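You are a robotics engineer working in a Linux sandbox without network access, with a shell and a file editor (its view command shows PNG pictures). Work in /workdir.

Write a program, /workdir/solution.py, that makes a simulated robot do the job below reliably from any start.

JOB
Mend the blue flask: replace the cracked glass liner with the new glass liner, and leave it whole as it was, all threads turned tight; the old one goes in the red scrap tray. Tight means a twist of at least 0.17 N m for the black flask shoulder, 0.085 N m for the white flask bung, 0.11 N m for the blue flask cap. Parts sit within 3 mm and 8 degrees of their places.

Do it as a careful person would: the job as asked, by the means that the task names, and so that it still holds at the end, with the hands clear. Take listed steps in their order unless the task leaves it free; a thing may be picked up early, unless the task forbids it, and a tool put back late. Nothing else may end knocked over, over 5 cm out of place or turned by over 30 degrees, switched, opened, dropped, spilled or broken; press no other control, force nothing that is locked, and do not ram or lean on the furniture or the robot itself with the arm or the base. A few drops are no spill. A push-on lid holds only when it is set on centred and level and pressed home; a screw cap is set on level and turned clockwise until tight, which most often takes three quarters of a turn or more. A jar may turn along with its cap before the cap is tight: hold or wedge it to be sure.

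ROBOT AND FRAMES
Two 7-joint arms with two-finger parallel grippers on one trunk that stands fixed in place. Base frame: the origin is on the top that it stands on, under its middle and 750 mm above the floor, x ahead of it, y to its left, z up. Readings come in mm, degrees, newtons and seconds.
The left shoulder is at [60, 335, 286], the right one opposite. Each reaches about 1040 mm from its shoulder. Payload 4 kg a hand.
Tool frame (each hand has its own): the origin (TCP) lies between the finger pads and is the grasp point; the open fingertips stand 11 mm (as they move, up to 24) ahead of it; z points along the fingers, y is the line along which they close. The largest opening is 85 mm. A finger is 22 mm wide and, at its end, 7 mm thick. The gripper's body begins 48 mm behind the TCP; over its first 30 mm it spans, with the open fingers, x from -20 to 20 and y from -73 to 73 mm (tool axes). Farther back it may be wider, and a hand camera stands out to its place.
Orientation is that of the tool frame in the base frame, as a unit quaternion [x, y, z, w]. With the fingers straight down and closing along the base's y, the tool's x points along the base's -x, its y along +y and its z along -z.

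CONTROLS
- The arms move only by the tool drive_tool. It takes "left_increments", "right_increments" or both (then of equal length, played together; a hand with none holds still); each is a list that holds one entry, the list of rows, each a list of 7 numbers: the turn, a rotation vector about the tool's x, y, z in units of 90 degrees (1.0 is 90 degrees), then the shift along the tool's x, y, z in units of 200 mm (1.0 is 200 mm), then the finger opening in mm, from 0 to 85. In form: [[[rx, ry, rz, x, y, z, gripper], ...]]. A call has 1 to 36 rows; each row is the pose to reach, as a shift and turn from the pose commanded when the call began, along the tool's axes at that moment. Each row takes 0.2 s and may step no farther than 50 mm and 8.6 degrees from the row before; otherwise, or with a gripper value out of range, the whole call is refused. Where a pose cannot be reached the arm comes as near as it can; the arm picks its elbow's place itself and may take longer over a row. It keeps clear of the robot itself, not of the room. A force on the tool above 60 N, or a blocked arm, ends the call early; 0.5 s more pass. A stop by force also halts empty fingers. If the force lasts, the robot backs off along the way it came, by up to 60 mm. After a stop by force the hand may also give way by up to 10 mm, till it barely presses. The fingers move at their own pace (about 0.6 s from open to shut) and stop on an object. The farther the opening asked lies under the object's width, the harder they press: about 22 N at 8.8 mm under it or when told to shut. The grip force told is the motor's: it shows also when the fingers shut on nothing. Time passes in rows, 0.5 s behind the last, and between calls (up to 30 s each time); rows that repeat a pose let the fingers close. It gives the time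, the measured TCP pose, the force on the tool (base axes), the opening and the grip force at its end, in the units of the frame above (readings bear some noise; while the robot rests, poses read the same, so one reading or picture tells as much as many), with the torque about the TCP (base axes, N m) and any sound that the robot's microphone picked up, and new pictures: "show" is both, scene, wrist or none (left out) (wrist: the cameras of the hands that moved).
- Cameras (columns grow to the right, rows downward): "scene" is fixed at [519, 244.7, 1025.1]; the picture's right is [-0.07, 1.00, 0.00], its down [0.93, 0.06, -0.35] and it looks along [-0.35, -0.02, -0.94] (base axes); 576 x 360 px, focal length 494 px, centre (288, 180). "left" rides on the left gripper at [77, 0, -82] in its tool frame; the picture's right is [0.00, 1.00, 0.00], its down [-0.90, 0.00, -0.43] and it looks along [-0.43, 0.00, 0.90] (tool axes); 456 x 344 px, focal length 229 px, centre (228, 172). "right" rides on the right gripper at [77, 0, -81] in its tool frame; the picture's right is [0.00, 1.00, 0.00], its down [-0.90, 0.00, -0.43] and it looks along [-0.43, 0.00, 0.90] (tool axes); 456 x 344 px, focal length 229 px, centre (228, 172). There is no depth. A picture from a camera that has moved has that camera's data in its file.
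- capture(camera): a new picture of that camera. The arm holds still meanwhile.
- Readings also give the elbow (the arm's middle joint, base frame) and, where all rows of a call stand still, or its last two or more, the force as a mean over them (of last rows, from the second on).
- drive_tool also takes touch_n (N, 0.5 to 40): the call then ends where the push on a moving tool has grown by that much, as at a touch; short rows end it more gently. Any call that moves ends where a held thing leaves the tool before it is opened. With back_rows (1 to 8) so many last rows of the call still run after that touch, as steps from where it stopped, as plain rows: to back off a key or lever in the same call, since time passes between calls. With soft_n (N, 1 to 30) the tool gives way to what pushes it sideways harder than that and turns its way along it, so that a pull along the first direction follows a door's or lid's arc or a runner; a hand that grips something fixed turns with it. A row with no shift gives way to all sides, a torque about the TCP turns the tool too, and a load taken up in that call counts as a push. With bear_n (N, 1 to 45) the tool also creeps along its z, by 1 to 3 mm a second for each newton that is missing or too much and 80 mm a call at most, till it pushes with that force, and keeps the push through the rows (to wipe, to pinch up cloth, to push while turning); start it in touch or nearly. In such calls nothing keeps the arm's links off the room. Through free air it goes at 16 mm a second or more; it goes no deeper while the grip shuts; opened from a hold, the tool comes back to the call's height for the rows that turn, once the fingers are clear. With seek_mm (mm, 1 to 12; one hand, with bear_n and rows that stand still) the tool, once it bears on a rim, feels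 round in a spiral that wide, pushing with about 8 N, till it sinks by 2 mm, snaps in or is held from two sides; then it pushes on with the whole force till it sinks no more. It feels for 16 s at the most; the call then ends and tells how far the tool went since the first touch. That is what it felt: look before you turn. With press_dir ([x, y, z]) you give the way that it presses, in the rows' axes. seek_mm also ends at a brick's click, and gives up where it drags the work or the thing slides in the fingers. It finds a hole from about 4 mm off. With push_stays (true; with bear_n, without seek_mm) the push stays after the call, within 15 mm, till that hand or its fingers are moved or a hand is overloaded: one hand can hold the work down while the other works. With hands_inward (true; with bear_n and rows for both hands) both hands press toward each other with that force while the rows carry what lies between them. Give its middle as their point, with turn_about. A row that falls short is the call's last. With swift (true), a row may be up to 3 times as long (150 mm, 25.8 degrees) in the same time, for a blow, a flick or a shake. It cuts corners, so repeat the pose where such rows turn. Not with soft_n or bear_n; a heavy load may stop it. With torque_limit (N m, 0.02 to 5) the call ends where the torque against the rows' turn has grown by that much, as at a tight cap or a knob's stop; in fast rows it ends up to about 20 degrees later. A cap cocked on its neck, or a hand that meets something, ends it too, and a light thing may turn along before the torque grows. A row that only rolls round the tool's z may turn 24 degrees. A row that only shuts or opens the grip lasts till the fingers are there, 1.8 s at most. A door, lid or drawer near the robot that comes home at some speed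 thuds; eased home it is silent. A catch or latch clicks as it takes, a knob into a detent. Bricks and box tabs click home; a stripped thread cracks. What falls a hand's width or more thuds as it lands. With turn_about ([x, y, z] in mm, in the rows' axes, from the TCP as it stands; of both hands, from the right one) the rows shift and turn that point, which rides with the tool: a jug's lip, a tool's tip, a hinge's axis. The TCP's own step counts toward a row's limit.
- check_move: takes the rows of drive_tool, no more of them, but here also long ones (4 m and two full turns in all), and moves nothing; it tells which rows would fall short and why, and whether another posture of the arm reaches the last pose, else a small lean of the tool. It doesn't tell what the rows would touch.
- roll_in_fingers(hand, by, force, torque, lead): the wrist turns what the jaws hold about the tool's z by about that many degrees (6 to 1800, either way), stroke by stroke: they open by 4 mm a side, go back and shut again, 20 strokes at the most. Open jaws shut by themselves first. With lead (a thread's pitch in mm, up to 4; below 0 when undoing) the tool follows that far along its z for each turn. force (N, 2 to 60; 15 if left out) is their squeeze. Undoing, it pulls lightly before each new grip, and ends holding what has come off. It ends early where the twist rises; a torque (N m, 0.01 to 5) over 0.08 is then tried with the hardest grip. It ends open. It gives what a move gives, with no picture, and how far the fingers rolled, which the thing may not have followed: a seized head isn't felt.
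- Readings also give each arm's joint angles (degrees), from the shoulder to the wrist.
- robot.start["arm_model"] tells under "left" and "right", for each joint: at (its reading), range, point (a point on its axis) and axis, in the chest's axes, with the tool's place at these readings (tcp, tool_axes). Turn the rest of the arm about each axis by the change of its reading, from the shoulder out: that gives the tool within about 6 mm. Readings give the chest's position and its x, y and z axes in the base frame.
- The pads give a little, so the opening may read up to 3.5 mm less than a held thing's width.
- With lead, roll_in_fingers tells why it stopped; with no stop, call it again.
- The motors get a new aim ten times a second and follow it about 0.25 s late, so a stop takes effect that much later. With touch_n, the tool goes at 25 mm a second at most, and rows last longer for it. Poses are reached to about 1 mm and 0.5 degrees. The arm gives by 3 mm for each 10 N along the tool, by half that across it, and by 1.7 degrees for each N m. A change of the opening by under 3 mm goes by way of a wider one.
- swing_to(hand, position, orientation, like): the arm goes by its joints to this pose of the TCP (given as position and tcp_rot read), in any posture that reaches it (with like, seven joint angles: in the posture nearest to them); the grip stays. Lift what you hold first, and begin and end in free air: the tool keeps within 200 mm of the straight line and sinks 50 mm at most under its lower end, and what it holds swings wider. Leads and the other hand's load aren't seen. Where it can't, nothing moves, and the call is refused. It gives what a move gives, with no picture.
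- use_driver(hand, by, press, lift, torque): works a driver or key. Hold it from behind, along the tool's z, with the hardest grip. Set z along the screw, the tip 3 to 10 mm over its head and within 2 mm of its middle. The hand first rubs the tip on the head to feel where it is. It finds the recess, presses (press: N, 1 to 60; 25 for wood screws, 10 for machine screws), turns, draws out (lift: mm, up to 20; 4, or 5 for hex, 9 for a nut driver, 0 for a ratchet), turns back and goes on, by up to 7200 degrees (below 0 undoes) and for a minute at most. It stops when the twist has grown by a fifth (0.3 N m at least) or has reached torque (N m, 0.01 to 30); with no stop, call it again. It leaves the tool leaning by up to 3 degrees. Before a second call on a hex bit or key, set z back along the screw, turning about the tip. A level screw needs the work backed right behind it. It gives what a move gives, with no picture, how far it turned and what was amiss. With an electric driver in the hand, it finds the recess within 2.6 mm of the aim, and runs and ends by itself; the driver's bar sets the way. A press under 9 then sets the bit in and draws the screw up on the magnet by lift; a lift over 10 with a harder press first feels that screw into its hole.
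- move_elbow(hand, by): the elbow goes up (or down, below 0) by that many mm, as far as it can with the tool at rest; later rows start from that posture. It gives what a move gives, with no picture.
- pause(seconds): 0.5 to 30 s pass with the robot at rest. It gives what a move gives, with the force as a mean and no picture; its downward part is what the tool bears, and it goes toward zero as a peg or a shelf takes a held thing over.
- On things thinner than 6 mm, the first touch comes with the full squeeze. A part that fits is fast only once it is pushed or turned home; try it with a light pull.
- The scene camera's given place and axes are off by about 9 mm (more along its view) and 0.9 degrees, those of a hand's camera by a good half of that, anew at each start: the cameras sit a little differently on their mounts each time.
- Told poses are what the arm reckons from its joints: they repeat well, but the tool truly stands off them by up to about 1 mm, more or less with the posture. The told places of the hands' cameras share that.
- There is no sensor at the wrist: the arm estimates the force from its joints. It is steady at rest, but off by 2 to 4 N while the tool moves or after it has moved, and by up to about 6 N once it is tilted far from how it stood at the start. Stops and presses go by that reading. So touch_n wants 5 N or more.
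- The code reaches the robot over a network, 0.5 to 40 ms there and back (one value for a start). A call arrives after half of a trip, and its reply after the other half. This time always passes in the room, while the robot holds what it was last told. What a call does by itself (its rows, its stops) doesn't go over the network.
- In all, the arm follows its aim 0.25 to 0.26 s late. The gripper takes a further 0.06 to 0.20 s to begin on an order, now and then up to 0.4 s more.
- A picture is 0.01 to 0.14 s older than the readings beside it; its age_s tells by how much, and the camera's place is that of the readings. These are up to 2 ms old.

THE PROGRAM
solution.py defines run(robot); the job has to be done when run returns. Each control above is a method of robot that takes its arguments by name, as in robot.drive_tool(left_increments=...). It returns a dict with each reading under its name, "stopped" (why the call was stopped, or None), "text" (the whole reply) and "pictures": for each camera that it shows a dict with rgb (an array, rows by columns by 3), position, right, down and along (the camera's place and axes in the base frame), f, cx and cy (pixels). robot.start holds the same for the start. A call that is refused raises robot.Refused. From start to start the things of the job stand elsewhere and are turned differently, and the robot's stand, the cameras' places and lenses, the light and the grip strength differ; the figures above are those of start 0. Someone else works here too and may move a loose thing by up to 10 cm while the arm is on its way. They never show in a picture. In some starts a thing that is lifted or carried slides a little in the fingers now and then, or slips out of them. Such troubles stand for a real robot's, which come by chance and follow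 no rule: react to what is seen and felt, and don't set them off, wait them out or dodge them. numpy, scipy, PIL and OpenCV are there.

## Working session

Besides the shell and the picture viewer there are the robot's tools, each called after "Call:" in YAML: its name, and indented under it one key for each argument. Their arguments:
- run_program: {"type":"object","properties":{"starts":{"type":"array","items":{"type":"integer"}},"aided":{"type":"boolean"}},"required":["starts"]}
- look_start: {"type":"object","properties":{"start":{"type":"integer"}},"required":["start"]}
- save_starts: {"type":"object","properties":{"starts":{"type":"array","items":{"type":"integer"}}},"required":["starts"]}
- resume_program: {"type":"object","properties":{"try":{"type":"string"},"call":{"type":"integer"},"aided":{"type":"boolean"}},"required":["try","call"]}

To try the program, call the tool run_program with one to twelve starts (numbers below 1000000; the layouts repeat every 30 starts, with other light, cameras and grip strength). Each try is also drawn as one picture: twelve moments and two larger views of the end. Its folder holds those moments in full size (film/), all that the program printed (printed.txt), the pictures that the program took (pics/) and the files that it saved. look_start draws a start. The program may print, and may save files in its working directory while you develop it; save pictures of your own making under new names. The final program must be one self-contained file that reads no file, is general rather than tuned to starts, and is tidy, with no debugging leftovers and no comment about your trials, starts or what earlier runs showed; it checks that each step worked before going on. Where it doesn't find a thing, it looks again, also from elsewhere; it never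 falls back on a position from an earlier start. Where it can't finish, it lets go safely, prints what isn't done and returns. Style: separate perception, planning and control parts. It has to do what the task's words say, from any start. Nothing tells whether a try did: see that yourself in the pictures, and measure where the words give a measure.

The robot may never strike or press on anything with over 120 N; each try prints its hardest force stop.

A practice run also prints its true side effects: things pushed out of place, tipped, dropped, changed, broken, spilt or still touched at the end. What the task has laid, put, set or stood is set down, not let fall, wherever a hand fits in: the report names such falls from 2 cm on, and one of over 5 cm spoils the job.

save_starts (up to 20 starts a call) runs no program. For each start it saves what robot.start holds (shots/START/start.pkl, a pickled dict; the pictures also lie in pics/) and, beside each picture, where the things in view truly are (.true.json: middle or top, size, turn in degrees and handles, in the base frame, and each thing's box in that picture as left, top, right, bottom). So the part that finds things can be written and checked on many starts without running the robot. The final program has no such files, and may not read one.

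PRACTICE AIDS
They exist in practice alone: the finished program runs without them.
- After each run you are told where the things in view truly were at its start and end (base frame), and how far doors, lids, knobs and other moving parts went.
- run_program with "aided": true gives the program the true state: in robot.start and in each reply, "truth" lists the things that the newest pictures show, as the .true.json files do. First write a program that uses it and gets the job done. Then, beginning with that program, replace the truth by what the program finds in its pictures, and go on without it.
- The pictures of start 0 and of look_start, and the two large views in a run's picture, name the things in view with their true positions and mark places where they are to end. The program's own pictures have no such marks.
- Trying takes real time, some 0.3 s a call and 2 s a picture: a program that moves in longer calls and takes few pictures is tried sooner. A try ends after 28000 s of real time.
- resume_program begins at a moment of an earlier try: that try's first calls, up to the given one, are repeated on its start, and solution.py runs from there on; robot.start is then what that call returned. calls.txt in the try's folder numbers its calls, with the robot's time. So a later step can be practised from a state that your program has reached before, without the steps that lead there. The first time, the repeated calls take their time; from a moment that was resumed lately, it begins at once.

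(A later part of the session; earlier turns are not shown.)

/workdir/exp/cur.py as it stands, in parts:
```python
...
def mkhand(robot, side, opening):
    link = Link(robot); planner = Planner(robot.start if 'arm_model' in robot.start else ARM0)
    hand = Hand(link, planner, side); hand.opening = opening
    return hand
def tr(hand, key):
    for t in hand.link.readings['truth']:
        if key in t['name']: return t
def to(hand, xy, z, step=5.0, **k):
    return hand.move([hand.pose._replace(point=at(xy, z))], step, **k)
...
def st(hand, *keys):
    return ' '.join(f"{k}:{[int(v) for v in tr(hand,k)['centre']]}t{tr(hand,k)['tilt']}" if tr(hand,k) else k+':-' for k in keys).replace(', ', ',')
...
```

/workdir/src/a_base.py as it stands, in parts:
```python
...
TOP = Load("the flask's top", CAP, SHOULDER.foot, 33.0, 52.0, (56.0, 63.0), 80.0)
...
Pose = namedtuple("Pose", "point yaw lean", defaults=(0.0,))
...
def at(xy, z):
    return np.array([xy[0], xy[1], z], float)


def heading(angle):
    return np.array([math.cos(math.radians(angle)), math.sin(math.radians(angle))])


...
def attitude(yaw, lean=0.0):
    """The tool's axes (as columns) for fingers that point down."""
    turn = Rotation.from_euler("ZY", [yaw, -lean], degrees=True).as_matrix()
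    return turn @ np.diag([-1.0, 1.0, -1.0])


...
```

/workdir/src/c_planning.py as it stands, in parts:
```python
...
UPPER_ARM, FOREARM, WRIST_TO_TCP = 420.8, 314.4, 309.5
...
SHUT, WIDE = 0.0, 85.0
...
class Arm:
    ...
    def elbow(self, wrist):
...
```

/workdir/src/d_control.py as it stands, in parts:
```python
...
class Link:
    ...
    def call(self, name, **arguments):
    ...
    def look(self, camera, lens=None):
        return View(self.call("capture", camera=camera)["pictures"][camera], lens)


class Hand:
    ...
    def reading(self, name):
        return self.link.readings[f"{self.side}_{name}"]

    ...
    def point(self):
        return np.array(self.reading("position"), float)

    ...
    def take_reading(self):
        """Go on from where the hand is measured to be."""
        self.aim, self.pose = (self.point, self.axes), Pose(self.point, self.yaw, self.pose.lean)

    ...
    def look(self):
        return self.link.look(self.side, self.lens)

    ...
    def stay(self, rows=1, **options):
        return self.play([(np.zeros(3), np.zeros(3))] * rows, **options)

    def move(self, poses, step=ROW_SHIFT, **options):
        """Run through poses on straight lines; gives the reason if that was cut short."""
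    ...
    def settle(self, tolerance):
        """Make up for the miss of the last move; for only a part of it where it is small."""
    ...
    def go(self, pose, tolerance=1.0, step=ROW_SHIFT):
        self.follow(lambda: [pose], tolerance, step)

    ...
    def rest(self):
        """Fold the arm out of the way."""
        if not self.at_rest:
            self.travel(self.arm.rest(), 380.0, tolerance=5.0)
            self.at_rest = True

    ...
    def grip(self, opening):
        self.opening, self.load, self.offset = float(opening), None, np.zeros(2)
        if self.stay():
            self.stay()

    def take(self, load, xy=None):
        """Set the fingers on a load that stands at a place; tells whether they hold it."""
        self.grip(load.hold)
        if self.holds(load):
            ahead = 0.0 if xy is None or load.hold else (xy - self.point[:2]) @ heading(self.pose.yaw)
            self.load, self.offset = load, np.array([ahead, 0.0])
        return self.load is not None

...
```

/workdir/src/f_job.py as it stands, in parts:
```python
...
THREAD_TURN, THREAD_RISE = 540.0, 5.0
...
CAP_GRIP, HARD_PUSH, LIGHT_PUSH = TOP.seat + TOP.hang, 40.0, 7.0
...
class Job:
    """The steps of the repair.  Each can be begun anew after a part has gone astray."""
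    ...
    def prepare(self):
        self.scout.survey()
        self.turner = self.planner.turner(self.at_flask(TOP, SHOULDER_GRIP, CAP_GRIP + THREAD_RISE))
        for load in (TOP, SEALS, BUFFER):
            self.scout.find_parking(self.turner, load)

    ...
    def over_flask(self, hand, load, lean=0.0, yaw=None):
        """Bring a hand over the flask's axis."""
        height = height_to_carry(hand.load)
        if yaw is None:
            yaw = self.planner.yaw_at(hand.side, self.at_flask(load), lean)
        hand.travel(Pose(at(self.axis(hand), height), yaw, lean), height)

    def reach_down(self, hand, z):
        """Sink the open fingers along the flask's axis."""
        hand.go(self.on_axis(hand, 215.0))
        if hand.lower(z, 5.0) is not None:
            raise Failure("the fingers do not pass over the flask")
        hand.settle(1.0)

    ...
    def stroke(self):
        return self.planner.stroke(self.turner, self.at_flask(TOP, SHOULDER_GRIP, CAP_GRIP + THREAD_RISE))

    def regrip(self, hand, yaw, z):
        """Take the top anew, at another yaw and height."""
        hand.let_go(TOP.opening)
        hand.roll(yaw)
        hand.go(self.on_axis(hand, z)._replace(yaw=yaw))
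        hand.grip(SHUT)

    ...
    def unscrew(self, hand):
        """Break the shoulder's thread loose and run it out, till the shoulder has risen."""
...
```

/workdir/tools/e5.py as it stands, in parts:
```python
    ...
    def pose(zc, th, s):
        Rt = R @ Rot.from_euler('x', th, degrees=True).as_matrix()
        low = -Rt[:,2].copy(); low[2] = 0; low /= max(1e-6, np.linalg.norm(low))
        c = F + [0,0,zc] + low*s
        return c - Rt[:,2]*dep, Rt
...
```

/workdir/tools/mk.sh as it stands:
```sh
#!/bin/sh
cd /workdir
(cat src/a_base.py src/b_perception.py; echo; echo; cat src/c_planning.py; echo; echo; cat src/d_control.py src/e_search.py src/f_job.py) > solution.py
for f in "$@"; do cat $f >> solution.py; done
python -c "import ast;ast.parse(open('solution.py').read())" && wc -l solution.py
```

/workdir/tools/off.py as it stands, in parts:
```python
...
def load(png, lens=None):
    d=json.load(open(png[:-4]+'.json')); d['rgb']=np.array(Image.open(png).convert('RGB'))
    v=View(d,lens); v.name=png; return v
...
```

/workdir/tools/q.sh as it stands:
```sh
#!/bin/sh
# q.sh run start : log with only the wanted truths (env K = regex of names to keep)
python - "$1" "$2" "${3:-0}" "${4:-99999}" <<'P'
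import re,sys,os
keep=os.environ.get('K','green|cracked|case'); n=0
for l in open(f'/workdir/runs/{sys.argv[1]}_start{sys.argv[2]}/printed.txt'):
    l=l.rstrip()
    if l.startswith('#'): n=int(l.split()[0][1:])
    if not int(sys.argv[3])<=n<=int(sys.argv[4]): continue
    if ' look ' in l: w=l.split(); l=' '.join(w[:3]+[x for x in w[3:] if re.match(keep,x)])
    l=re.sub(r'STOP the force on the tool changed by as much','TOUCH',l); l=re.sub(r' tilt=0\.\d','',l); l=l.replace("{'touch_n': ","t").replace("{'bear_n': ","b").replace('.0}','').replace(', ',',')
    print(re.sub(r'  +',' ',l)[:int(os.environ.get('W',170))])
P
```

```bash
cd /workdir && nproc; for r in 055_start0 055_start8 055_start13 048_start0 048_start8 048_start22; do echo $r $(stat -c '%y' runs/$r/solution.py | cut -c12-19) $(stat -c '%y' runs/$r/state0.pkl 2>/dev/null | cut -c12-19) $(stat -c '%y' runs/$r/printed.txt | cut -c12-19) $(stat -c '%y' runs/$r/film.png | cut -c12-19) $(tail -1 runs/$r/calls.txt); done; ls -la --time-style=full-iso runs/055_start13/*.pkl | cut -c30-; cat exp/lib.py | head -80; cat tools/mkexp.sh
```

```text
2
055_start0 06:21:27 06:21:28 06:34:46 00:00:00 214 470.5 s drive_tool
055_start8 06:21:28 06:21:29 06:37:12 00:00:00 231 505.9 s drive_tool
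055_start13 06:21:27 06:21:28 06:46:22 00:00:00 406 791.9 s drive_tool
048_start0 05:23:20 05:23:21 05:38:43 00:00:00 265 554.1 s capture
048_start8 05:23:20 05:23:22 05:33:56 00:00:00 130 256.6 s drive_tool
048_start22 05:23:19 05:23:20 05:41:49 00:00:00 306 661.0 s capture
26 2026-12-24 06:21:28.704499579 +0000 runs/055_start13/state0.pkl
79 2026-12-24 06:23:23.754361272 +0000 runs/055_start13/state1.pkl
99 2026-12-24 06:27:08.415626151 +0000 runs/055_start13/state2.pkl
01 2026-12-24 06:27:53.719124924 +0000 runs/055_start13/state3.pkl
03 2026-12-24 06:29:54.926447936 +0000 runs/055_start13/state4.pkl
03 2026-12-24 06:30:32.000517477 +0000 runs/055_start13/state5.pkl
09 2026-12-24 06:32:20.598882414 +0000 runs/055_start13/state6.pkl
38 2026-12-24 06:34:56.084028306 +0000 runs/055_start13/state7.pkl
12 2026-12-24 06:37:41.550173373 +0000 runs/055_start13/state8.pkl
_quiet = [False]
def mkhand(robot, side, opening):
    link = Link(robot); planner = Planner(robot.start if 'arm_model' in robot.start else ARM0)
    hand = Hand(link, planner, side); hand.opening = opening
    return hand
def tr(hand, key):
    for t in hand.link.readings['truth']:
        if key in t['name']: return t
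def to(hand, xy, z, step=5.0, **k):
    return hand.move([hand.pose._replace(point=at(xy, z))], step, **k)
def exact(hand, xy, z, tol=0.35):
    to(hand, xy, z, 20.0)
    for k in range(8):
        if distance(hand.point[:2], xy) < tol and abs(hand.point[2]-z) < 0.7: break
        hand.aim = hand.point, hand.aim[1]
        to(hand, xy, z)
    return k
def spiral(hand, xy, z0, z1, r, turns, per=8):
    n = int(turns*per)
    hand.move([hand.pose._replace(point=at(xy + r*min(1,(k+1)/3)*heading(360.0*k/per), z0+(z1-z0)*(k+1)/n)) for k in range(n)] + [hand.pose._replace(point=at(xy, z1))], 40.0)
PARK = Pose(np.array([216.5, 817.0, 25.0]), -58.0); OFF = 16.8
def green_off(hand, axis):
    hand.grip(46.0); to(hand, axis, 205.0, 20.0)
    to(hand, axis, 159.5, touch_n=7.0)
    hand.grip(34.5); to(hand, axis, 178.0, 10.0); hand.move([hand.pose._replace(point=at(axis, 191.0))]*2); hand.grip(SHUT)
    for z in (194.0, 197.0):
        if hand.reading('grip_width') > 30: print('RESULT again', z); hand.grip(34.5); to(hand, axis, z); hand.grip(SHUT)
    if not hand.holds(BUFFER): print('RESULT not held'); return False
    hand.move([Pose(at(axis, 215.0), -110.0), Pose(at(PARK.point, 215.0), PARK.yaw), Pose(at(PARK.point, 40.0), PARK.yaw)])
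    to(hand, PARK.point[:2], 28.0); hand.grip(50.0)
    return True
def green_wall(hand, axis, z=28.5):
    to(hand, PARK.point[:2], 45.0, 20.0); hand.grip(22.0); hand.look(); ring = np.array(tr(hand,'green')['centre'][:2])
    Y = hand.axes[:2, 1]
    to(hand, ring + OFF*Y, 45.0, 20.0); to(hand, ring + OFF*Y, z, touch_n=7.0); hand.grip(SHUT)
    hand.move([Pose(at(hand.pose.point, 215.0), PARK.yaw), Pose(at(axis, 215.0), -110.0)])
def st(hand, *keys):
    return ' '.join(f"{k}:{[int(v) for v in tr(hand,k)['centre']]}t{tr(hand,k)['tilt']}" if tr(hand,k) else k+':-' for k in keys).replace(', ', ',')
def green_inside(hand, axis, opening, z=28.5):
    hand.move([Pose(at(hand.pose.point, max(60.0, hand.pose.point[2])), hand.pose.yaw), Pose(at(PARK.point, max(60.0, hand.pose.point[2])), PARK.yaw), Pose(at(PARK.point, 45.0), PARK.yaw)])
    hand.grip(3.0); hand.look(); ring = np.array(tr(hand,'green')['centre'][:2])
    to(hand, ring, 40.0, 20.0); to(hand, ring, z, touch_n=7.0); hand.grip(opening); w = hand.reading('grip_width'), hand.point
    hand.move([Pose(at(hand.pose.point, 215.0), PARK.yaw), Pose(at(axis, 215.0), -110.0)])
    return w
def green_park(hand, z=28.5):
    hand.move([Pose(at(hand.pose.point, 215.0), hand.pose.yaw), Pose(at(PARK.point, 215.0), PARK.yaw), Pose(at(PARK.point, 40.0), PARK.yaw)])
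    to(hand, PARK.point[:2], z); hand.grip(3.0)
def uncock(hand, axis):
    g = tr(hand,'green'); d = np.array(g['centre'][:2]) - axis; d /= np.linalg.norm(d)
    yaw = -110 + (bearing(d) + 90 + 110 + 90) % 180 - 90
    hand.grip(22.0)
    hand.move([Pose(at(axis - 12*d, 210.0), yaw)]); s = to(hand, axis - 12*d, 190.8, 3.0, touch_n=6.0); hand.grip(SHUT); w = hand.reading('grip_width')
    to(hand, axis - 12*d, 215.0); hand.look(); print('RESULT uncock', d.round(2), s, w, st(hand,'green'))
    if tr(hand,'green')['centre'][2] < 180: return False
    hand.move([Pose(at(PARK.point - at(17*d,0), 215.0), yaw), Pose(at(PARK.point - at(17*d,0), 45.0), yaw)]); to(hand, hand.pose.point[:2], 27.0, touch_n=6.0); hand.grip(22.0)
    return True
def put_on(hand, axis):
    w = green_inside(hand, axis, 15.5, 29.0); hand.look()
    if tr(hand,'green')['centre'][2] < 100: print('RESULT not held', w); return False
    for hop in [np.zeros(2)] + HOPS:
        xy = axis + 0.7*hop
        exact(hand, xy, 196.0, 0.5)
        s = to(hand, xy, 184.0, 2.0, touch_n=6.0); q = hand.point
        if q[2] < 191.0: break
        print('RESULT   hop', (q[:2]-axis).round(1), q[2])
        hand.pose = hand.pose._replace(point=at(xy, q[2]))
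    hand.grip(9.0); to(hand, hand.point[:2], 210.0); hand.look()
    print('RESULT on', (q[:2]-axis).round(1), q[2], st(hand,'green','new'))
    return True
#!/bin/sh
# mkexp.sh expfile start : solution = src + log + arm model + experiment
cd /workdir
tools/mk.sh tools/log.py >/dev/null
python - "$2" >> solution.py <<'P'
import pickle,sys
s=pickle.load(open(f'/workdir/shots/{int(sys.argv[1])%30}/start.pkl','rb'))
import numpy as np
def pl(o):
    if isinstance(o,dict): return {k:pl(v) for k,v in o.items()}
    if isinstance(o,(list,tuple,np.ndarray)): return [pl(v) for v in o]
    return o.item() if hasattr(o,'item') else o
print('ARM0 =',pl({'arm_model':s['arm_model'],'chest position':s['chest position']}))
P
cat $1 >> solution.py
```

```bash
cd /workdir && grep "DBG\|STEP\|Looking\|Stopped" runs/055_start13/printed.txt | cut -c1-200; grep "DBG\|STEP\|Looking\|Stopped" runs/055_start8/printed.txt | cut -c1-200
```

```text
STEP 0 find the things after call 0
STEP 1 take the top off after call 32
DBG ledge 166.4 166.4
DBG ledge 170.3 166.4
DBG set down the flask's top 52.6 52.0
STEP 2 take the upper rings off after call 90
DBG set down the pair of upper rings 24.5 24.0
STEP 3 take the buffer ring off after call 101
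DBG neck [172.38137275 -49.81228153]
DBG perch 0.84 Perch(middle=array([172.38137275, -49.81228153, 143.5       ]), tilt=0.0, toward=0.0)
DBG neck [171.82393705 -50.60133584]
DBG perch 0.86 Perch(middle=array([171.82393705, -50.60133584, 143.5       ]), tilt=0.0, toward=0.0)
DBG set down the buffer ring 28.4 25.5
STEP 4 put the cracked liner in the scrap tray after call 145
DBG set down the cracked liner 154.8 155.0
STEP 5 put the new liner in after call 157
DBG hover the new liner [271.2 -44. ] [272.33583099 -42.72239832]
DBG insert [0. 0.] 167.3 167.0
STEP 6 put the buffer ring back after call 186
DBG press 15.5 167.3 166.0
DBG neck [172.39017729 -50.81582334]
DBG hover the buffer ring [104.2 187.3] None
DBG insert [0. 0.] 190.9 190.8
DBG neck [172.45973406 -50.44738918]
DBG perch 0.88 Perch(middle=array([172.45973406, -50.44738918, 143.5       ]), tilt=0.0, toward=0.0)
STEP 7 put the upper rings back after call 234
DBG neck [173.86142541 -50.33586098]
DBG hover the pair of upper rings [ 326.8 -263.2] None
DBG seals 171.1
DBG press 27.0 169.2 169.0
STEP 8 put the top back after call 273
DBG hover the flask's top [62.4 90. ] None
DBG insert [0. 0.] 181.5 177.0
DBG insert [1.3 0. ] 181.7 177.0
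DBG insert [-1.3  0. ] 181.7 177.0
DBG insert [0.7 1.1] 181.5 177.0
DBG insert [-0.7 -1.1] 181.2 177.0
DBG insert [-0.6  1.1] 181.7 177.0
DBG insert [ 0.7 -1.1] 181.7 177.0
DBG insert [2.  1.1] 181.7 177.0
DBG insert [-2.  -1.2] 181.7 177.0
DBG insert [0.  2.3] 181.8 177.0
DBG insert [-0.  -2.3] 181.8 177.0
DBG insert [-2.   1.1] 181.9 177.0
DBG insert [ 2.  -1.2] 181.9 177.0
DBG insert [3. 0.] 181.8 177.0
DBG insert [-3.  0.] 181.7 177.0
DBG insert [1.5 2.6] 181.8 177.0
DBG insert [-1.5 -2.6] 182.1 177.0
DBG insert [-1.5  2.6] 182.0 177.0
DBG insert [ 1.5 -2.6] 181.5 177.0
DBG set down the flask's top 51.4 52.0
Stopped: the flask's top does not go home. Not done: put the top back; screw the top tight.
STEP 0 find the things after call 0
STEP 1 take the top off after call 16
DBG ledge 164.9 164.9
DBG ledge 167.9 164.9
DBG ledge 168.4 164.9
DBG set down the flask's top 51.8 52.0
STEP 2 take the upper rings off after call 107
DBG set down the pair of upper rings 24.9 24.0
STEP 3 take the buffer ring off after call 117
DBG neck [176.50471051 649.22160737]
DBG perch 0.87 Perch(middle=array([176.50471051, 649.22160737, 143.5       ]), tilt=0.0, toward=0.0)
DBG set down the buffer ring 29.1 25.5
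STEP 4 put the cracked liner in the scrap tray after call 139
DBG set down the cracked liner 154.8 155.0
STEP 5 put the new liner in after call 150
DBG hover the new liner [ 58.8 684.6] [ 58.05870831 684.13938465]
DBG insert [0. 0.] 246.9 167.0
DBG insert [1.3 0. ] 246.7 167.0
DBG insert [-1.3  0. ] 167.0 167.0
STEP 6 put the buffer ring back after call 183
DBG press 15.5 166.6 166.0
DBG neck [174.78477567 647.91069414]
Looking again: the buffer ring is not where it was.
Stopped: the buffer ring is nowhere to be seen. Not done: put the buffer ring back; put the upper rings back; put the top back; screw the top tight.
```

```bash
cd /workdir && ls -t exp | head -5; sed -n '/^_quiet/,$p' runs/057_start13/solution.py | tail -45; cat runs/057_start13/printed.txt | cut -c1-220 | head -70; tail -3 runs/057_start13/calls.txt
```

```text
cur.py
e18.py
x1.py
e17.py
e16.py
    to(hand, ring + OFF*Y, 45.0, 20.0); to(hand, ring + OFF*Y, z, touch_n=7.0); hand.grip(SHUT)
    hand.move([Pose(at(hand.pose.point, 215.0), PARK.yaw), Pose(at(axis, 215.0), -110.0)])
def st(hand, *keys):
    return ' '.join(f"{k}:{[int(v) for v in tr(hand,k)['centre']]}t{tr(hand,k)['tilt']}" if tr(hand,k) else k+':-' for k in keys).replace(', ', ',')
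def green_inside(hand, axis, opening, z=28.5):
    hand.move([Pose(at(hand.pose.point, max(60.0, hand.pose.point[2])), hand.pose.yaw), Pose(at(PARK.point, max(60.0, hand.pose.point[2])), PARK.yaw), Pose(at(PARK.point, 45.0), PARK.yaw)])
    hand.grip(3.0); hand.look(); ring = np.array(tr(hand,'green')['centre'][:2])
    to(hand, ring, 40.0, 20.0); to(hand, ring, z, touch_n=7.0); hand.grip(opening); w = hand.reading('grip_width'), hand.point
    hand.move([Pose(at(hand.pose.point, 215.0), PARK.yaw), Pose(at(axis, 215.0), -110.0)])
    return w
def green_park(hand, z=28.5):
    hand.move([Pose(at(hand.pose.point, 215.0), hand.pose.yaw), Pose(at(PARK.point, 215.0), PARK.yaw), Pose(at(PARK.point, 40.0), PARK.yaw)])
    to(hand, PARK.point[:2], z); hand.grip(3.0)
def uncock(hand, axis):
    g = tr(hand,'green'); d = np.array(g['centre'][:2]) - axis; d /= np.linalg.norm(d)
    yaw = -110 + (bearing(d) + 90 + 110 + 90) % 180 - 90
    hand.grip(22.0)
    hand.move([Pose(at(axis - 12*d, 210.0), yaw)]); s = to(hand, axis - 12*d, 190.8, 3.0, touch_n=6.0); hand.grip(SHUT); w = hand.reading('grip_width')
    to(hand, axis - 12*d, 215.0); hand.look(); print('RESULT uncock', d.round(2), s, w, st(hand,'green'))
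    if tr(hand,'green')['centre'][2] < 180: return False
    hand.move([Pose(at(PARK.point - at(17*d,0), 215.0), yaw), Pose(at(PARK.point - at(17*d,0), 45.0), yaw)]); to(hand, hand.pose.point[:2], 27.0, touch_n=6.0); hand.grip(22.0)
    return True
def put_on(hand, axis):
    w = green_inside(hand, axis, 15.5, 29.0); hand.look()
    if tr(hand,'green')['centre'][2] < 100: print('RESULT not held', w); return False
    for hop in [np.zeros(2)] + HOPS:
        xy = axis + 0.7*hop
        exact(hand, xy, 196.0, 0.5)
        s = to(hand, xy, 184.0, 2.0, touch_n=6.0); q = hand.point
        if q[2] < 191.0: break
        print('RESULT   hop', (q[:2]-axis).round(1), q[2])
        hand.pose = hand.pose._replace(point=at(xy, q[2]))
    hand.grip(9.0); to(hand, hand.point[:2], 210.0); hand.look()
    print('RESULT on', (q[:2]-axis).round(1), q[2], st(hand,'green','new'))
    return True
def run(robot):
    hand = mkhand(robot, 'right', 0.0)
    K = ('new','shoulder','case','orange','yellow')
    hand.look(); print('RESULT', hand.point, st(hand,*K)); hand.link.look('scene'); print('RESULT', st(hand,*K))
    hand.pose = Pose(hand.point, hand.yaw)
    p = hand.point[:2]
    hand.grip(80.0); hand.look(); print('RESULT open', st(hand,*K))
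    hand.grip(0.0); hand.look(); print('RESULT shut', st(hand,*K))
    print('RESULT', hand.lower(170.0, 3.0)); hand.look(); print('RESULT', st(hand,*K))
    to(hand, p, 300.0, 8.0); hand.look(); print('RESULT up', st(hand,*K))
#1 look right new:[174,-50,91]y-120t0 green:[174,-50,143]y-62t0 yellow:[174,-49,152]y-65t0 orange:[174,-50,163]y-66t0 shoulder:[175,-49,156]y-123t0 cap:[175,-49,181]y-123t0 cracked:[249,140,79]y-37t0 case:[174,-50,69]y-7
RESULT [173.4 -50.4 181.8] new:[174,-50,91]t0 shoulder:[175,-49,156]t0 case:[174,-50,69]t0 orange:[174,-50,163]t0 yellow:[174,-49,152]t0
#2 look scene new:[174,-50,91]y-120t0 green:[174,-50,143]y-62t0 yellow:[174,-49,152]y-65t0 orange:[174,-50,164]y-66t0 shoulder:[175,-49,156]y-123t0 cap:[175,-49,181]y-123t0 cracked:[249,140,79]y-37t0 case:[174,-50,69]y-7
RESULT new:[174,-50,91]t0 shoulder:[175,-49,156]t0 case:[174,-50,69]t0 orange:[174,-50,164]t0 yellow:[174,-49,152]t0
#3 [655.3] r n=1  p=[174.2, -51.1, 181.7] yaw=-112 tilt=0.3 F=[1.1, 0.1, 1.5] w=80.0  
#4 look right new:[175,-50,91]y-120t0 green:[175,-50,143]y-62t0 yellow:[174,-49,152]y-65t0 orange:[176,-49,164]y-66t0 shoulder:[175,-49,156]y-122t4 cap:[177,-49,180]y-122t4 cracked:[249,140,79]y-37t0 case:[174,-50,69]y-7
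RESULT open new:[175,-50,91]t0 shoulder:[175,-49,156]t4 case:[174,-50,69]t0 orange:[176,-49,164]t0 yellow:[174,-49,152]t0
#5 [657.0] r n=1  p=[173.9, -50.8, 182.0] yaw=-112 tilt=0.1 F=[0.6, 0.3, 2.7] w=58.8  
#6 look right new:[175,-50,91]y-120t0 green:[175,-51,143]y-62t0 yellow:[174,-49,152]y-65t0 orange:[175,-49,164]y-66t0 shoulder:[175,-49,156]y-123t3 cap:[176,-48,181]y-123t3 cracked:[249,140,79]y-37t0 case:[174,-50,69]y-7
RESULT shut new:[175,-50,91]t0 shoulder:[175,-49,156]t3 case:[174,-50,69]t0 orange:[175,-49,164]t0 yellow:[174,-49,152]t0
#7 [658.1] r n=4 {'touch_n': 7.0} p=[174.0, -50.7, 181.9] yaw=-112 tilt=0.3 F=[0.3, -0.1, 4.1] w=58.8 STOP the force on the tool changed by as much 
#8 [659.0] r n=2  p=[173.2, -50.1, 185.1] yaw=-112 tilt=0.5 F=[0.5, -0.5, 0.5] w=58.8  
#9 [660.7] r n=8 {'touch_n': 7.0} p=[173.8, -49.5, 177.4] yaw=-112 tilt=0.8 F=[0.2, 0.5, 3.5] w=58.8 STOP the force on the tool changed by as much 
#10 [661.6] r n=2  p=[173.3, -51.4, 180.4] yaw=-112 tilt=0.1 F=[0.8, 1.2, -1.9] w=58.8  
#11 [663.1] r n=6 {'touch_n': 7.0} p=[173.5, -51.2, 177.1] yaw=-112 tilt=0.1 F=[-0.1, -0.8, 3.4] w=58.8 STOP the force on the tool changed by as much 
RESULT 177.1
#12 look right new:[175,-50,91]y-120t1 green:[175,-50,143]y-62t1 yellow:[175,-49,153]y-65t1 orange:[175,-48,164]y-64t1 shoulder:[175,-49,151]y-123t1 cap:[175,-49,176]y-123t1 cracked:[249,140,79]y-37t0 case:[175,-50,69]y-
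RESULT new:[175,-50,91]t1 shoulder:[175,-49,151]t1 case:[175,-50,69]t1 orange:[175,-48,164]t1 yellow:[175,-49,153]t1
#13 [666.9] r n=16  p=[173.9, -50.3, 300.0] yaw=-112 tilt=0.5 F=[-0.3, -0.9, -1.8] w=58.8  
#14 look right new:[174,-50,214]y-120t1 green:[175,-49,266]y-62t1 yellow:[175,-48,275]y-65t1 orange:[175,-48,286]y-64t1 shoulder:[175,-48,274]y-123t1 cap:[175,-48,299]y-123t1 cracked:[249,140,79]y-37t0 case:[174,-49,192]
RESULT up new:[174,-50,214]t1 shoulder:[175,-48,274]t1 case:[174,-49,192]t1 orange:[175,-48,286]t1 yellow:[175,-48,275]t1
310 663.1 s capture
311 666.9 s drive_tool
312 666.9 s capture
```

```bash
cd /workdir && K='shoulder|case|new|orange|yellow|cap' W=240 tools/q.sh 055 13 273 305; cat tools/mkres.py
```

```text
#273 [605.9] l n=3 p=[174.5,-49.6,215.5] yaw=-254 F=[0.1,-0.5,-0.9] w=26.8
STEP 8 put the top back after call 273
#274 [613.1] l n=32 p=[261.9,528.5,447.9] yaw=-135 F=[0.9,-1.0,0.4] w=26.8
#275 [615.1] move_l n=0 {'by': 50.75382600053683} p=[261.9,528.1,448.9] yaw=-135 F=[0.1,-1.3,-0.6] w=26.8
#276 [616.6] r n=1 p=[257.8,-526.8,451.8] yaw=-225 F=[-0.4,0.2,1.8] w=80.0
#277 [623.0] r n=29 p=[60.9,89.4,235.3] yaw=-120 F=[1.0,-0.2,1.5] w=80.0
#278 [623.9] r n=2 p=[61.0,89.4,235.5] yaw=-120 F=[0.9,-0.3,1.7] w=80.0
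#279 look right new:[174,-50,91]y-120t0 yellow:[174,-51,153]y-65t0 orange:[174,-50,164]y-65t0 shoulder:[65,90,26]y-131t0 cap:[65,90,51]y-131t0 case:[174,-50,69]y-77t0
#280 [625.3] r n=4 p=[61.8,90.2,120.0] yaw=-120 F=[-0.8,-1.3,1.4] w=80.0
#281 look right new:[174,-50,91]y-120t0 yellow:[174,-51,153]y-65t0 orange:[174,-50,164]y-65t0 shoulder:[65,90,26]y-131t0 cap:[65,90,51]y-131t0 case:[174,-50,69]y-77t0
DBG hover the flask's top [62.4 90. ] None
#282 [626.3] r n=2 p=[61.2,89.6,110.8] yaw=-120 F=[-0.1,-1.2,2.5] w=80.0
#283 [627.3] r n=2 p=[62.0,90.6,109.8] yaw=-120 F=[-0.7,-0.7,1.8] w=80.0
#284 [630.2] r n=12 t7 p=[62.1,90.7,52.2] yaw=-120 F=[0.6,-0.7,3.9] w=80.0
#285 [631.1] r n=2 p=[62.5,90.0,52.1] yaw=-120 F=[0.1,0.9,3.3] w=80.0
#286 [632.7] r n=1 p=[62.3,90.3,51.9] yaw=-121 F=[0.4,0.7,2.4] w=58.8
#287 [634.0] r n=4 p=[61.9,89.7,82.5] yaw=-121 F=[1.1,-1.2,0.5] w=58.8
#288 [639.2] r n=23 p=[172.7,-50.9,251.4] yaw=-112 F=[-0.1,-0.5,1.3] w=58.8
#289 [640.9] r n=6 p=[172.4,-51.2,228.3] yaw=-112 F=[0.1,-1.7,3.0] w=58.8
#290 [641.9] r n=2 p=[173.1,-50.4,229.2] yaw=-112 F=[0.6,-2.5,2.2] w=58.8
#291 [646.0] r n=20 t7 p=[172.9,-51.0,180.9] yaw=-112 F=[-0.2,0.0,1.7] w=58.8 TOUCH
#292 [646.9] r n=2 p=[172.5,-49.4,185.4] yaw=-113 F=[0.2,-0.3,-0.3] w=58.8
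#293 [648.4] r n=8 t7 p=[172.5,-49.3,181.5] yaw=-113 F=[0.4,-0.8,2.4] w=58.8 TOUCH
DBG insert [0. 0.] 181.5 177.0
#294 [649.5] r n=3 p=[172.0,-50.2,186.4] yaw=-112 F=[0.2,0.2,-1.4] w=58.8
#295 [650.4] r n=2 p=[173.5,-50.2,186.1] yaw=-112 F=[-0.5,-0.3,-0.1] w=58.8
#296 [651.7] r n=6 t7 p=[173.4,-49.9,181.8] yaw=-112 F=[0.8,-0.9,1.8] w=58.8 TOUCH
#297 [652.6] r n=2 p=[173.9,-50.9,185.7] yaw=-112 F=[1.6,-1.4,-0.3] w=58.8
#298 [654.1] r n=9 t7 p=[173.6,-50.5,181.7] yaw=-112 F=[1.4,-0.7,2.6] w=58.8 TOUCH
DBG insert [1.3 0. ] 181.7 177.0
#299 [655.2] r n=3 p=[174.3,-50.6,186.3] yaw=-112 F=[1.1,0.2,0.0] w=58.8
#300 [656.1] r n=2 p=[171.9,-50.3,186.8] yaw=-112 F=[1.6,-1.6,0.8] w=58.8
#301 [657.5] r n=6 t7 p=[172.1,-50.3,181.3] yaw=-112 F=[0.5,-1.3,3.5] w=58.8 TOUCH
#302 [658.4] r n=2 p=[171.4,-50.4,185.0] yaw=-113 F=[0.9,-1.2,1.6] w=58.8
#303 [659.9] r n=9 t7 p=[171.7,-50.1,181.7] yaw=-113 F=[0.3,-2.0,3.7] w=58.8 TOUCH
DBG insert [-1.3 0. ] 181.7 177.0
#304 [661.0] r n=3 p=[170.8,-50.5,186.4] yaw=-112 F=[0.0,-1.2,0.9] w=58.8
#305 [661.9] r n=2 p=[172.1,-49.1,187.1] yaw=-112 F=[-0.8,-2.0,1.1] w=58.8
"""mkres.py RUN START STEP : solution that goes on from a saved step; prints the call to resume from"""
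import sys,pickle,base64,zlib,subprocess
run,start,k=sys.argv[1:4]
raw=open(f'/workdir/runs/{run}_start{start}/state{k}.pkl','rb').read()
subprocess.run(['/workdir/tools/mk.sh','tools/log.py'])
open('/workdir/solution.py','a').write(f'''
import base64 as _b, zlib as _z
_st = _pk.loads(_z.decompress(_b.b64decode({base64.b64encode(zlib.compress(raw))!r})))
FIRST = {k}; _n[0] = _st['call']
_init = Job.__init__
def _resumed(job, robot):
    _init(job, robot)
    job.planner.things = {{n: [Post(*p) for p in g] for n, g in _st['things'].items()}}
    job.planner.clutter = _st['clutter'].astype(float); job.scout.flask_axis = _st['axis']; vars(job).update(_st['job'])
    job.scout.map_clutter = lambda: None; job.scout.overview = [None]
    for s, d in _st['hands'].items():
        h = job.scout.hands[s]; h.lens.error, h.opening, h.at_rest, h.aim, h.pose = d['err'], d['opening'], d['at_rest'], d['aim'], Pose(*d['pose'])
Job.__init__ = _resumed
''' + (open(sys.argv[4]).read() if len(sys.argv)>4 else ''))
print('resume at call', pickle.loads(raw)['call'])
```

```bash
cd /workdir && python - <<'P'
import json,glob
f=sorted(glob.glob('shots/13/pics/*scene.true.json'))[0]
for t in json.load(open(f)) if isinstance(json.load(open(f)),list) else json.load(open(f))['things']:
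    print({k:t[k] for k in t if k in('name','centre','size','top')})
P
cat > exp/e19.py <<'P'
def run(robot):
    hand = mkhand(robot, 'right', 0.0)
    hand.pose = Pose(hand.point, hand.yaw)
    axis = np.array([172.4, -50.5]); rng = np.random.default_rng(1)
    P = lambda xy, z: hand.pose._replace(point=at(xy, z))
    def down():
        s = hand.move([P(axis, 179.0)], 2.0, touch_n=6.0); z = hand.point[2]
        return z
    def A():
        n = 30
        hand.move([P(axis + 3.5*(1-k/n)*heading(45.0*k), 186.0) for k in range(n+1)] + [P(axis,186.0)]*2)
        return down()
    def B():
        to(hand, axis, 229.0, 10.0); hand.go(P(axis, 229.0), 0.7)
        s = hand.move([P(axis, 179.0)], 3.0, touch_n=6.0); return hand.point[2]
    def C():
        n = 24
        to(hand, axis, 183.0)
        hand.move([P(axis + 1.5*min(1,(n-k)/4)*heading(45.0*k), max(179.0, 183.0-k*0.5)) for k in range(n+1)]+[P(axis,179.0)]*2)
        return hand.point[2]
    def D():
        to(hand, axis, 183.0)
        y = hand.pose.yaw
        hand.move([P(axis, 179.0), P(axis,179.0)._replace(yaw=y+24), P(axis,179.0)._replace(yaw=y)]+[P(axis,179.0)._replace(yaw=y)]*2)
        return hand.point[2]
    def N():
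        hand.go(P(axis, 186.0), 0.7); return down()
    for k in range(6):
        for f in (N, A, B, C, D):
            hand.move([P(hand.point[:2], 187.0), P(axis + 3.0*heading(rng.uniform(0,360)), 187.0)]*1 , 5.0)
            z = f(); print('RESULT', f.__name__, z, hand.point[:2]-axis, hand.reading('wrist_force'))
            hand.take_reading()
    hand.look()
P
cat exp/lib.py exp/e19.py > exp/cur.py; tools/mkexp.sh exp/cur.py 13
```

```text
{'name': 'new glass liner', 'centre': [273.0, -43.0, 75.0], 'size': [53.0, 53.0, 150.0]}
{'name': 'black flask shoulder', 'centre': [175.0, -50.0, 146.0], 'size': [64.0, 64.0, 52.0]}
{'name': 'blue flask cap', 'centre': [175.0, -50.0, 171.0], 'size': [60.0, 60.0, 48.0]}
{'name': 'scrap tray', 'top': [249.0, 138.0, 4.0], 'size': [194.0, 134.0]}
{'name': 'flask leaflet', 'centre': [485.0, 18.0, 133.0], 'size': [420.0, 193.0, 265.0]}
{'name': 'red scrap tray', 'centre': [249.0, 138.0, 18.0], 'size': [200.0, 140.0, 35.0]}
{'name': 'blue flask case', 'centre': [175.0, -50.0, 69.0], 'size': [60.0, 60.0, 122.0]}
```

Call:
resume_program:
  try: "055_start13"
  call: 298
  aided: true

```text
start 13: the program ran to its end; ended at 852 s after 98 calls; force stops 0; side effects: fl cup is still touched; picture: runs/058_start13/film.png
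truly, at the start (base frame, mm): new glass liner middle [273.0, -43.0, 75.0], turned -178.0 degrees; black flask shoulder middle [175.0, -50.0, 146.0], turned -90.0 degrees; blue flask cap middle [175.0, -50.0, 171.0], turned -90.0 degrees; scrap tray top [249.0, 138.0, 4.0], turned -115.0 degrees; flask leaflet middle [485.0, 18.0, 133.0], turned -95.0 degrees; red scrap tray middle [249.0, 138.0, 18.0], turned -115.0 degrees; blue flask case middle [175.0, -50.0, 69.0], turned -90.0 degrees
truly, at the end (base frame, mm): black flask shoulder middle [174.0, -49.0, 154.0], turned -123.0 degrees; blue flask cap middle [173.0, -49.0, 179.0], turned -123.0 degrees; cracked glass liner middle [249.0, 140.0, 79.0], turned -37.0 degrees; scrap tray top [249.0, 138.0, 4.0], turned -115.0 degrees; blue flask case middle [174.0, -50.0, 72.0], turned -87.0 degrees; red scrap tray middle [249.0, 138.0, 18.0], turned -115.0 degrees; flask leaflet middle [485.0, 18.0, 133.0], turned -95.0 degrees; address label middle [206.0, 480.0, 75.0], turned -90.0 degrees; label feeder middle [246.0, 480.0, 38.0], turned -90.0 degrees
] [1.4, 0.2, 1.5]
#76 [807.9] r n=3  p=[174.7, -51.3, 187.3] yaw=-112 tilt=0.5 F=[0.7, 0.7, -2.4] w=58.8  
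#77 [808.8] r n=2  p=[172.0, -50.6, 183.4] yaw=-112 tilt=0.3 F=[3.3, 0.4, -1.1] w=58.8  
#78 [814.8] r n=27  p=[172.6, -50.8, 179.4] yaw=-112 tilt=0.3 F=[1.0, -0.2, -0.7] w=58.8  
RESULT C 179.4 [ 0.2 -0.3] [1.0, -0.2, -0.7]
#79 [815.9] r n=3  p=[175.1, -50.6, 186.5] yaw=-112 tilt=0.2 F=[-0.3, -0.7, -0.1] w=58.8  
#80 [816.8] r n=2  p=[172.1, -50.1, 182.8] yaw=-112 tilt=0.4 F=[2.0, -1.2, 0.7] w=58.8  
#81 [819.5] r n=11  p=[172.4, -50.3, 179.0] yaw=-112 tilt=0.3 F=[1.6, -0.7, -0.9] w=58.8  
RESULT D 179.0 [0.  0.2] [1.6, -0.7, -0.9]
#82 [820.6] r n=3  p=[171.9, -52.7, 187.0] yaw=-112 tilt=0.5 F=[1.7, 0.7, -1.4] w=58.8  
#83 [821.5] r n=2  p=[172.5, -50.8, 186.0] yaw=-112 tilt=0.1 F=[1.3, -2.8, -1.5] w=58.8  
#84 [822.9] r n=4 {'touch_n': 6.0} p=[172.2, -50.9, 178.7] yaw=-112 tilt=0.1 F=[1.3, -1.7, -0.1] w=58.8  
RESULT N 178.7 [-0.2 -0.4] [1.3, -1.7, -0.1]
#85 [824.0] r n=3  p=[170.7, -50.4, 187.5] yaw=-112 tilt=0.3 F=[4.3, -1.8, -1.2] w=58.8  
#86 [831.1] r n=33  p=[172.5, -50.3, 185.7] yaw=-112 tilt=0.3 F=[2.2, -1.0, 0.5] w=58.8  
#87 [832.4] r n=4 {'touch_n': 6.0} p=[172.7, -50.2, 179.0] yaw=-112 tilt=0.4 F=[0.8, -0.3, 2.1] w=58.8  
RESULT A 179.0 [0.3 0.3] [0.8, -0.3, 2.1]
#88 [833.6] r n=3  p=[171.5, -48.3, 187.0] yaw=-112 tilt=0.5 F=[1.4, -2.7, -0.4] w=58.8  
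#89 [835.1] r n=5  p=[171.8, -49.9, 229.2] yaw=-112 tilt=0.3 F=[-0.5, -1.4, -1.6] w=58.8  
#90 [836.0] r n=2  p=[172.0, -50.1, 228.9] yaw=-112 tilt=0.3 F=[-0.7, -1.9, -1.8] w=58.8  
#91 [839.9] r n=17 {'touch_n': 6.0} p=[172.0, -50.8, 179.1] yaw=-112 tilt=0.2 F=[-0.4, -1.8, 1.7] w=58.8  
RESULT B 179.1 [-0.4 -0.3] [-0.4, -1.8, 1.7]
#92 [841.0] r n=3  p=[174.1, -48.0, 187.1] yaw=-112 tilt=0.4 F=[-0.5, -4.3, -1.3] w=58.8  
#93 [842.0] r n=2  p=[172.6, -50.1, 182.8] yaw=-112 tilt=0.2 F=[0.7, -1.5, 0.7] w=58.8  
#94 [847.9] r n=27  p=[172.4, -51.0, 178.6] yaw=-112 tilt=0.3 F=[1.6, 0.7, -0.5] w=58.8  
RESULT C 178.6 [ 0.  -0.5] [1.6, 0.7, -0.5]
#95 [849.0] r n=3  p=[174.8, -50.3, 187.6] yaw=-112 tilt=0.3 F=[-2.1, -0.9, -1.9] w=58.8  
#96 [849.7] r n=1  p=[172.8, -49.4, 183.4] yaw=-112 tilt=0.5 F=[0.7, -2.1, -0.1] w=58.8  
#97 [852.5] r n=11  p=[172.4, -50.1, 179.6] yaw=-112 tilt=0.3 F=[1.9, -1.0, 0.1] w=58.8  
RESULT D 179.6 [0.  0.4] [1.9, -1.0, 0.1]
#98 look right shoulder:[174,-49,154]y-123t0 cap:[173,-49,179]y-123t0 cracked:[249,140,79]y-37t0 case:[174,-50,72]y-87t0 tray:[249,138,18]y-115t0
```

```bash
cd /workdir; cut -c1-200 runs/058_start13/printed.txt | head -40; grep RESULT runs/058_start13/printed.txt
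```

```text
#1 [655.2] r n=3  p=[170.3, -51.1, 186.3] yaw=-112 tilt=0.6 F=[2.6, 0.5, 0.5] w=58.8  
#2 [656.1] r n=2  p=[173.1, -50.9, 186.0] yaw=-112 tilt=0.5 F=[0.4, -0.8, 0.9] w=58.8  
#3 [657.0] r n=2  p=[172.5, -50.2, 186.0] yaw=-112 tilt=0.3 F=[0.9, -1.0, 1.5] w=58.8  
#4 [658.4] r n=4 {'touch_n': 6.0} p=[172.5, -50.6, 178.2] yaw=-112 tilt=0.3 F=[0.9, -0.6, 3.1] w=58.8  
RESULT N 178.2 [ 0.1 -0.1] [0.9, -0.6, 3.1]
#5 [659.5] r n=3  p=[175.6, -51.3, 187.6] yaw=-112 tilt=0.3 F=[-1.2, -1.4, 1.1] w=58.8  
#6 [666.6] r n=33  p=[172.5, -49.8, 187.1] yaw=-112 tilt=0.3 F=[0.9, -2.3, -0.1] w=58.8  
#7 [668.1] r n=4 {'touch_n': 6.0} p=[173.0, -50.2, 181.6] yaw=-112 tilt=0.3 F=[0.3, -2.2, 3.1] w=58.8 STOP the force on the tool changed by as much 
RESULT A 181.6 [0.6 0.3] [0.3, -2.2, 3.1]
#8 [669.2] r n=3  p=[173.6, -48.2, 186.8] yaw=-112 tilt=0.3 F=[1.5, -3.0, 0.1] w=58.8  
#9 [670.7] r n=5  p=[171.8, -50.9, 229.0] yaw=-112 tilt=0.4 F=[0.5, -1.2, 0.9] w=58.8  
#10 [671.6] r n=2  p=[171.9, -50.8, 228.7] yaw=-112 tilt=0.4 F=[0.7, -1.5, 1.2] w=58.8  
#11 [675.7] r n=17 {'touch_n': 6.0} p=[172.5, -51.0, 181.7] yaw=-112 tilt=0.4 F=[2.1, -0.5, 2.8] w=58.8 STOP the force on the tool changed by as much 
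RESULT B 181.7 [ 0.1 -0.5] [2.1, -0.5, 2.8]
#12 [676.9] r n=3  p=[174.4, -51.4, 186.4] yaw=-112 tilt=0.2 F=[1.5, -0.7, -0.3] w=58.8  
#13 [677.6] r n=1  p=[171.8, -50.4, 182.5] yaw=-112 tilt=0.2 F=[1.8, -1.0, 1.0] w=58.8  
#14 [683.5] r n=27  p=[172.2, -50.3, 181.3] yaw=-112 tilt=0.2 F=[-0.1, -0.1, 6.8] w=58.8  
RESULT C 181.3 [-0.2  0.2] [-0.1, -0.1, 6.8]
#15 [684.6] r n=3  p=[171.2, -47.9, 184.6] yaw=-112 tilt=0.2 F=[0.0, -0.8, 1.2] w=58.8  
#16 [685.5] r n=2  p=[172.5, -50.0, 181.7] yaw=-112 tilt=0.2 F=[-0.7, 0.8, 4.6] w=58.8  
#17 [687.9] r n=9  p=[171.9, -50.3, 176.4] yaw=-112 tilt=0.1 F=[1.1, -3.4, 4.4] w=58.8  
RESULT D 176.4 [-0.5  0.2] [1.1, -3.4, 4.4]
#18 [689.2] r n=4  p=[171.2, -49.2, 186.8] yaw=-112 tilt=0.4 F=[3.2, -2.8, -0.3] w=58.8  
#19 [690.1] r n=2  p=[172.4, -51.1, 185.7] yaw=-112 tilt=0.1 F=[0.5, -0.5, 0.0] w=58.8  
#20 [691.4] r n=4 {'touch_n': 6.0} p=[172.6, -51.1, 179.4] yaw=-112 tilt=0.1 F=[-0.2, -0.7, 2.1] w=58.8  
RESULT N 179.4 [ 0.2 -0.6] [-0.2, -0.7, 2.1]
#21 [692.5] r n=3  p=[173.8, -52.1, 187.1] yaw=-112 tilt=0.2 F=[-0.8, -0.5, -2.0] w=58.8  
#22 [699.7] r n=33  p=[172.6, -49.6, 185.8] yaw=-112 tilt=0.1 F=[1.6, -1.3, -0.4] w=58.8  
#23 [701.0] r n=4 {'touch_n': 6.0} p=[172.4, -49.9, 179.0] yaw=-112 tilt=0.1 F=[1.9, -1.8, 0.8] w=58.8  
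RESULT A 179.0 [0.  0.6] [1.9, -1.8, 0.8]
#24 [702.1] r n=3  p=[171.0, -49.6, 187.0] yaw=-112 tilt=0.4 F=[4.4, -2.3, -0.7] w=58.8  
#25 [703.6] r n=5  p=[172.3, -51.0, 229.2] yaw=-112 tilt=0.2 F=[-0.1, -0.9, -2.1] w=58.8  
#26 [704.6] r n=2  p=[172.5, -51.1, 228.8] yaw=-112 tilt=0.1 F=[-0.3, -0.7, -1.8] w=58.8  
#27 [708.5] r n=17 {'touch_n': 6.0} p=[172.5, -50.7, 178.7] yaw=-112 tilt=0.1 F=[1.4, -1.5, 1.4] w=58.8  
RESULT B 178.7 [ 0.1 -0.2] [1.4, -1.5, 1.4]
#28 [709.6] r n=3  p=[170.2, -51.0, 187.5] yaw=-112 tilt=0.7 F=[3.7, -0.2, -2.5] w=58.8  
#29 [710.3] r n=1  p=[172.2, -50.6, 182.6] yaw=-112 tilt=0.1 F=[0.6, -0.6, 0.0] w=58.8  
#30 [716.2] r n=27  p=[172.4, -50.5, 178.9] yaw=-112 tilt=0.3 F=[1.8, 0.1, -0.1] w=58.8  
RESULT C 178.9 [0. 0.] [1.8, 0.1, -0.1]
#31 [717.5] r n=3  p=[175.0, -50.1, 187.2] yaw=-112 tilt=0.1 F=[0.2, -1.7, -1.6] w=58.8  
RESULT N 178.2 [ 0.1 -0.1] [0.9, -0.6, 3.1]
RESULT A 181.6 [0.6 0.3] [0.3, -2.2, 3.1]
RESULT B 181.7 [ 0.1 -0.5] [2.1, -0.5, 2.8]
RESULT C 181.3 [-0.2  0.2] [-0.1, -0.1, 6.8]
RESULT D 176.4 [-0.5  0.2] [1.1, -3.4, 4.4]
RESULT N 179.4 [ 0.2 -0.6] [-0.2, -0.7, 2.1]
RESULT A 179.0 [0.  0.6] [1.9, -1.8, 0.8]
RESULT B 178.7 [ 0.1 -0.2] [1.4, -1.5, 1.4]
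RESULT C 178.9 [0. 0.] [1.8, 0.1, -0.1]
RESULT D 178.8 [-0.1 -0.1] [0.3, -0.9, 0.5]
RESULT N 179.4 [-0.2  0.1] [0.9, -0.3, 1.1]
RESULT A 178.6 [0.5 0.1] [1.0, -0.9, 0.0]
RESULT B 179.5 [-0.2 -0.2] [1.3, -0.6, 1.4]
RESULT C 178.5 [ 0.2 -0.1] [0.1, 0.8, -0.4]
RESULT D 179.7 [-0.4  0.3] [0.3, -1.3, -0.9]
RESULT N 178.7 [ 0.3 -0.2] [-0.1, -1.2, -0.2]
RESULT A 178.7 [-0.1  0. ] [1.2, -0.8, 0.7]
RESULT B 179.1 [ 0.1 -0.6] [1.1, -0.2, 1.6]
RESULT C 179.0 [-0.2  0.2] [0.8, -0.6, -1.8]
RESULT D 178.9 [0.1 0.7] [0.6, -2.1, -1.1]
RESULT N 179.4 [ 0.  -0.1] [1.5, -0.4, 0.3]
RESULT A 179.0 [-0.2 -0.3] [0.6, -0.8, 0.7]
RESULT B 178.7 [0.2 0.4] [1.4, 0.2, 1.5]
RESULT C 179.4 [ 0.2 -0.3] [1.0, -0.2, -0.7]
RESULT D 179.0 [0.  0.2] [1.6, -0.7, -0.9]
RESULT N 178.7 [-0.2 -0.4] [1.3, -1.7, -0.1]
RESULT A 179.0 [0.3 0.3] [0.8, -0.3, 2.1]
RESULT B 179.1 [-0.4 -0.3] [-0.4, -1.8, 1.7]
RESULT C 178.6 [ 0.  -0.5] [1.6, 0.7, -0.5]
RESULT D 179.6 [0.  0.4] [1.9, -1.0, 0.1]
```

```bash
cd /workdir && cat > exp/e20.py <<'P'
def run(robot):
    job = Job(robot); job.scout.find_parking = lambda *a: None
    job.prepare()
    for h in job.scout.hands.values():
        h.rest(); r = h.arm.rest(); want = h.arm.elbow(at(r.point, r.point[2]+WRIST_TO_TCP))
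        print('RESULT rest', h.side, h.reading('joint angles'), h.reading('elbow'), want.round())
        h.link.call('swing_to', hand=h.side, position=list(map(float, r.point)), orientation=list(map(float, Rotation.from_matrix(attitude(r.yaw)).as_quat())), like=[-45,-5,0,85,0,100,0])
        print('RESULT rest', h.side, h.reading('joint angles'), h.reading('elbow'), h.point); h.take_reading()
    hand = job.scout.hand(job.turner)
    hand.grip(TOP.opening)
    job.over_flask(hand, TOP, yaw=job.stroke()[0])
    job.reach_down(hand, CAP_GRIP + THREAD_RISE)
    job.unscrew(hand)
    job.regrip(hand, sum(job.stroke()) / 2, CAP_GRIP + THREAD_RISE)
    hand.take(TOP)
    axis = job.axis(hand); rng = np.random.default_rng(int(axis[0]*10))
    yaw = hand.pose.yaw
    P = lambda xy, z, dy=0.0: Pose(at(xy, z), yaw + dy)
    def torque():
        hand.stay(3); return np.array(hand.reading('wrist_torque')), np.array(hand.reading('wrist_force'))
    def down(xy):
        hand.move([P(xy, 179.5)], 3.0, touch_n=6.0); return hand.point[2]
    def twist(xy):
        hand.move([P(xy, 179.0), P(xy,179.0,24), P(xy,179.0), P(xy,179.0)]); return xy
    def guided(xy):
        hand.move([P(xy, 179.0)]*2); t1, f1 = torque()
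        if hand.point[2] < 180.3: print('RESULT   by push'); return xy
        hand.move([P(xy, 185.0)]*2); t0, f0 = torque()
        t, f = t1-t0, f1-f0; r = np.array([-t[1], t[0]])*1000/max(f[2],1)
        print('RESULT   arm', r.round(), f.round(1))
        xy = xy + 0.8*r/np.linalg.norm(r); hand.go(P(xy,185.0), 0.6); down(xy); return xy
    def reopen(xy):
        hand.grip(70.0); hand.grip(SHUT); hand.move([P(xy, 185.0)]*2); down(xy); return xy
    def hop(xy):
        hand.go(P(xy + 0.7*heading(rng.uniform(0,360)), 185.0), 0.7); down(hand.pose.point[:2]); return xy
    tactics = [twist, guided, reopen, hop]; n = int(axis[0]) % 4; c0 = job.link.calls_left
    while c0 - job.link.calls_left < 170:
        low = hand.point[2] < 178.6
        if low:
            hand.take_reading(); hand.twist(40.0, 5.0)
        xy = axis + 0.8*heading(rng.uniform(0,360))
        hand.move([P(hand.point[:2], 187.0, 40.0*low), P(hand.point[:2], 187.0), P(axis + 2.5*heading(rng.uniform(0,360)), 187.0), P(axis, 200.0), P(xy, 215.0), P(xy, 215.0)], 8.0)
        if low:
            hand.look(); print('RESULT lifted', st(hand, 'case'))
            if tr(hand,'case') and tr(hand,'case')['centre'][2] > 75: return
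        hand.settle(0.7)
        z = down(xy); print('RESULT first', z, (hand.point[:2]-axis).round(1))
        if z < 180.3: continue
        for m in range(4):
            f = tactics[n % 4]; n += 1
            for k in range(3):
                xy = f(xy); z = hand.point[2]; print('RESULT  ', f.__name__, k, z, (hand.point[:2]-axis).round(1))
                if z < 180.3: break
            if z < 180.3: break
P
cat exp/lib.py exp/e20.py > exp/cur.py; tools/mkexp.sh exp/cur.py 13
```

```text
(no output)
```

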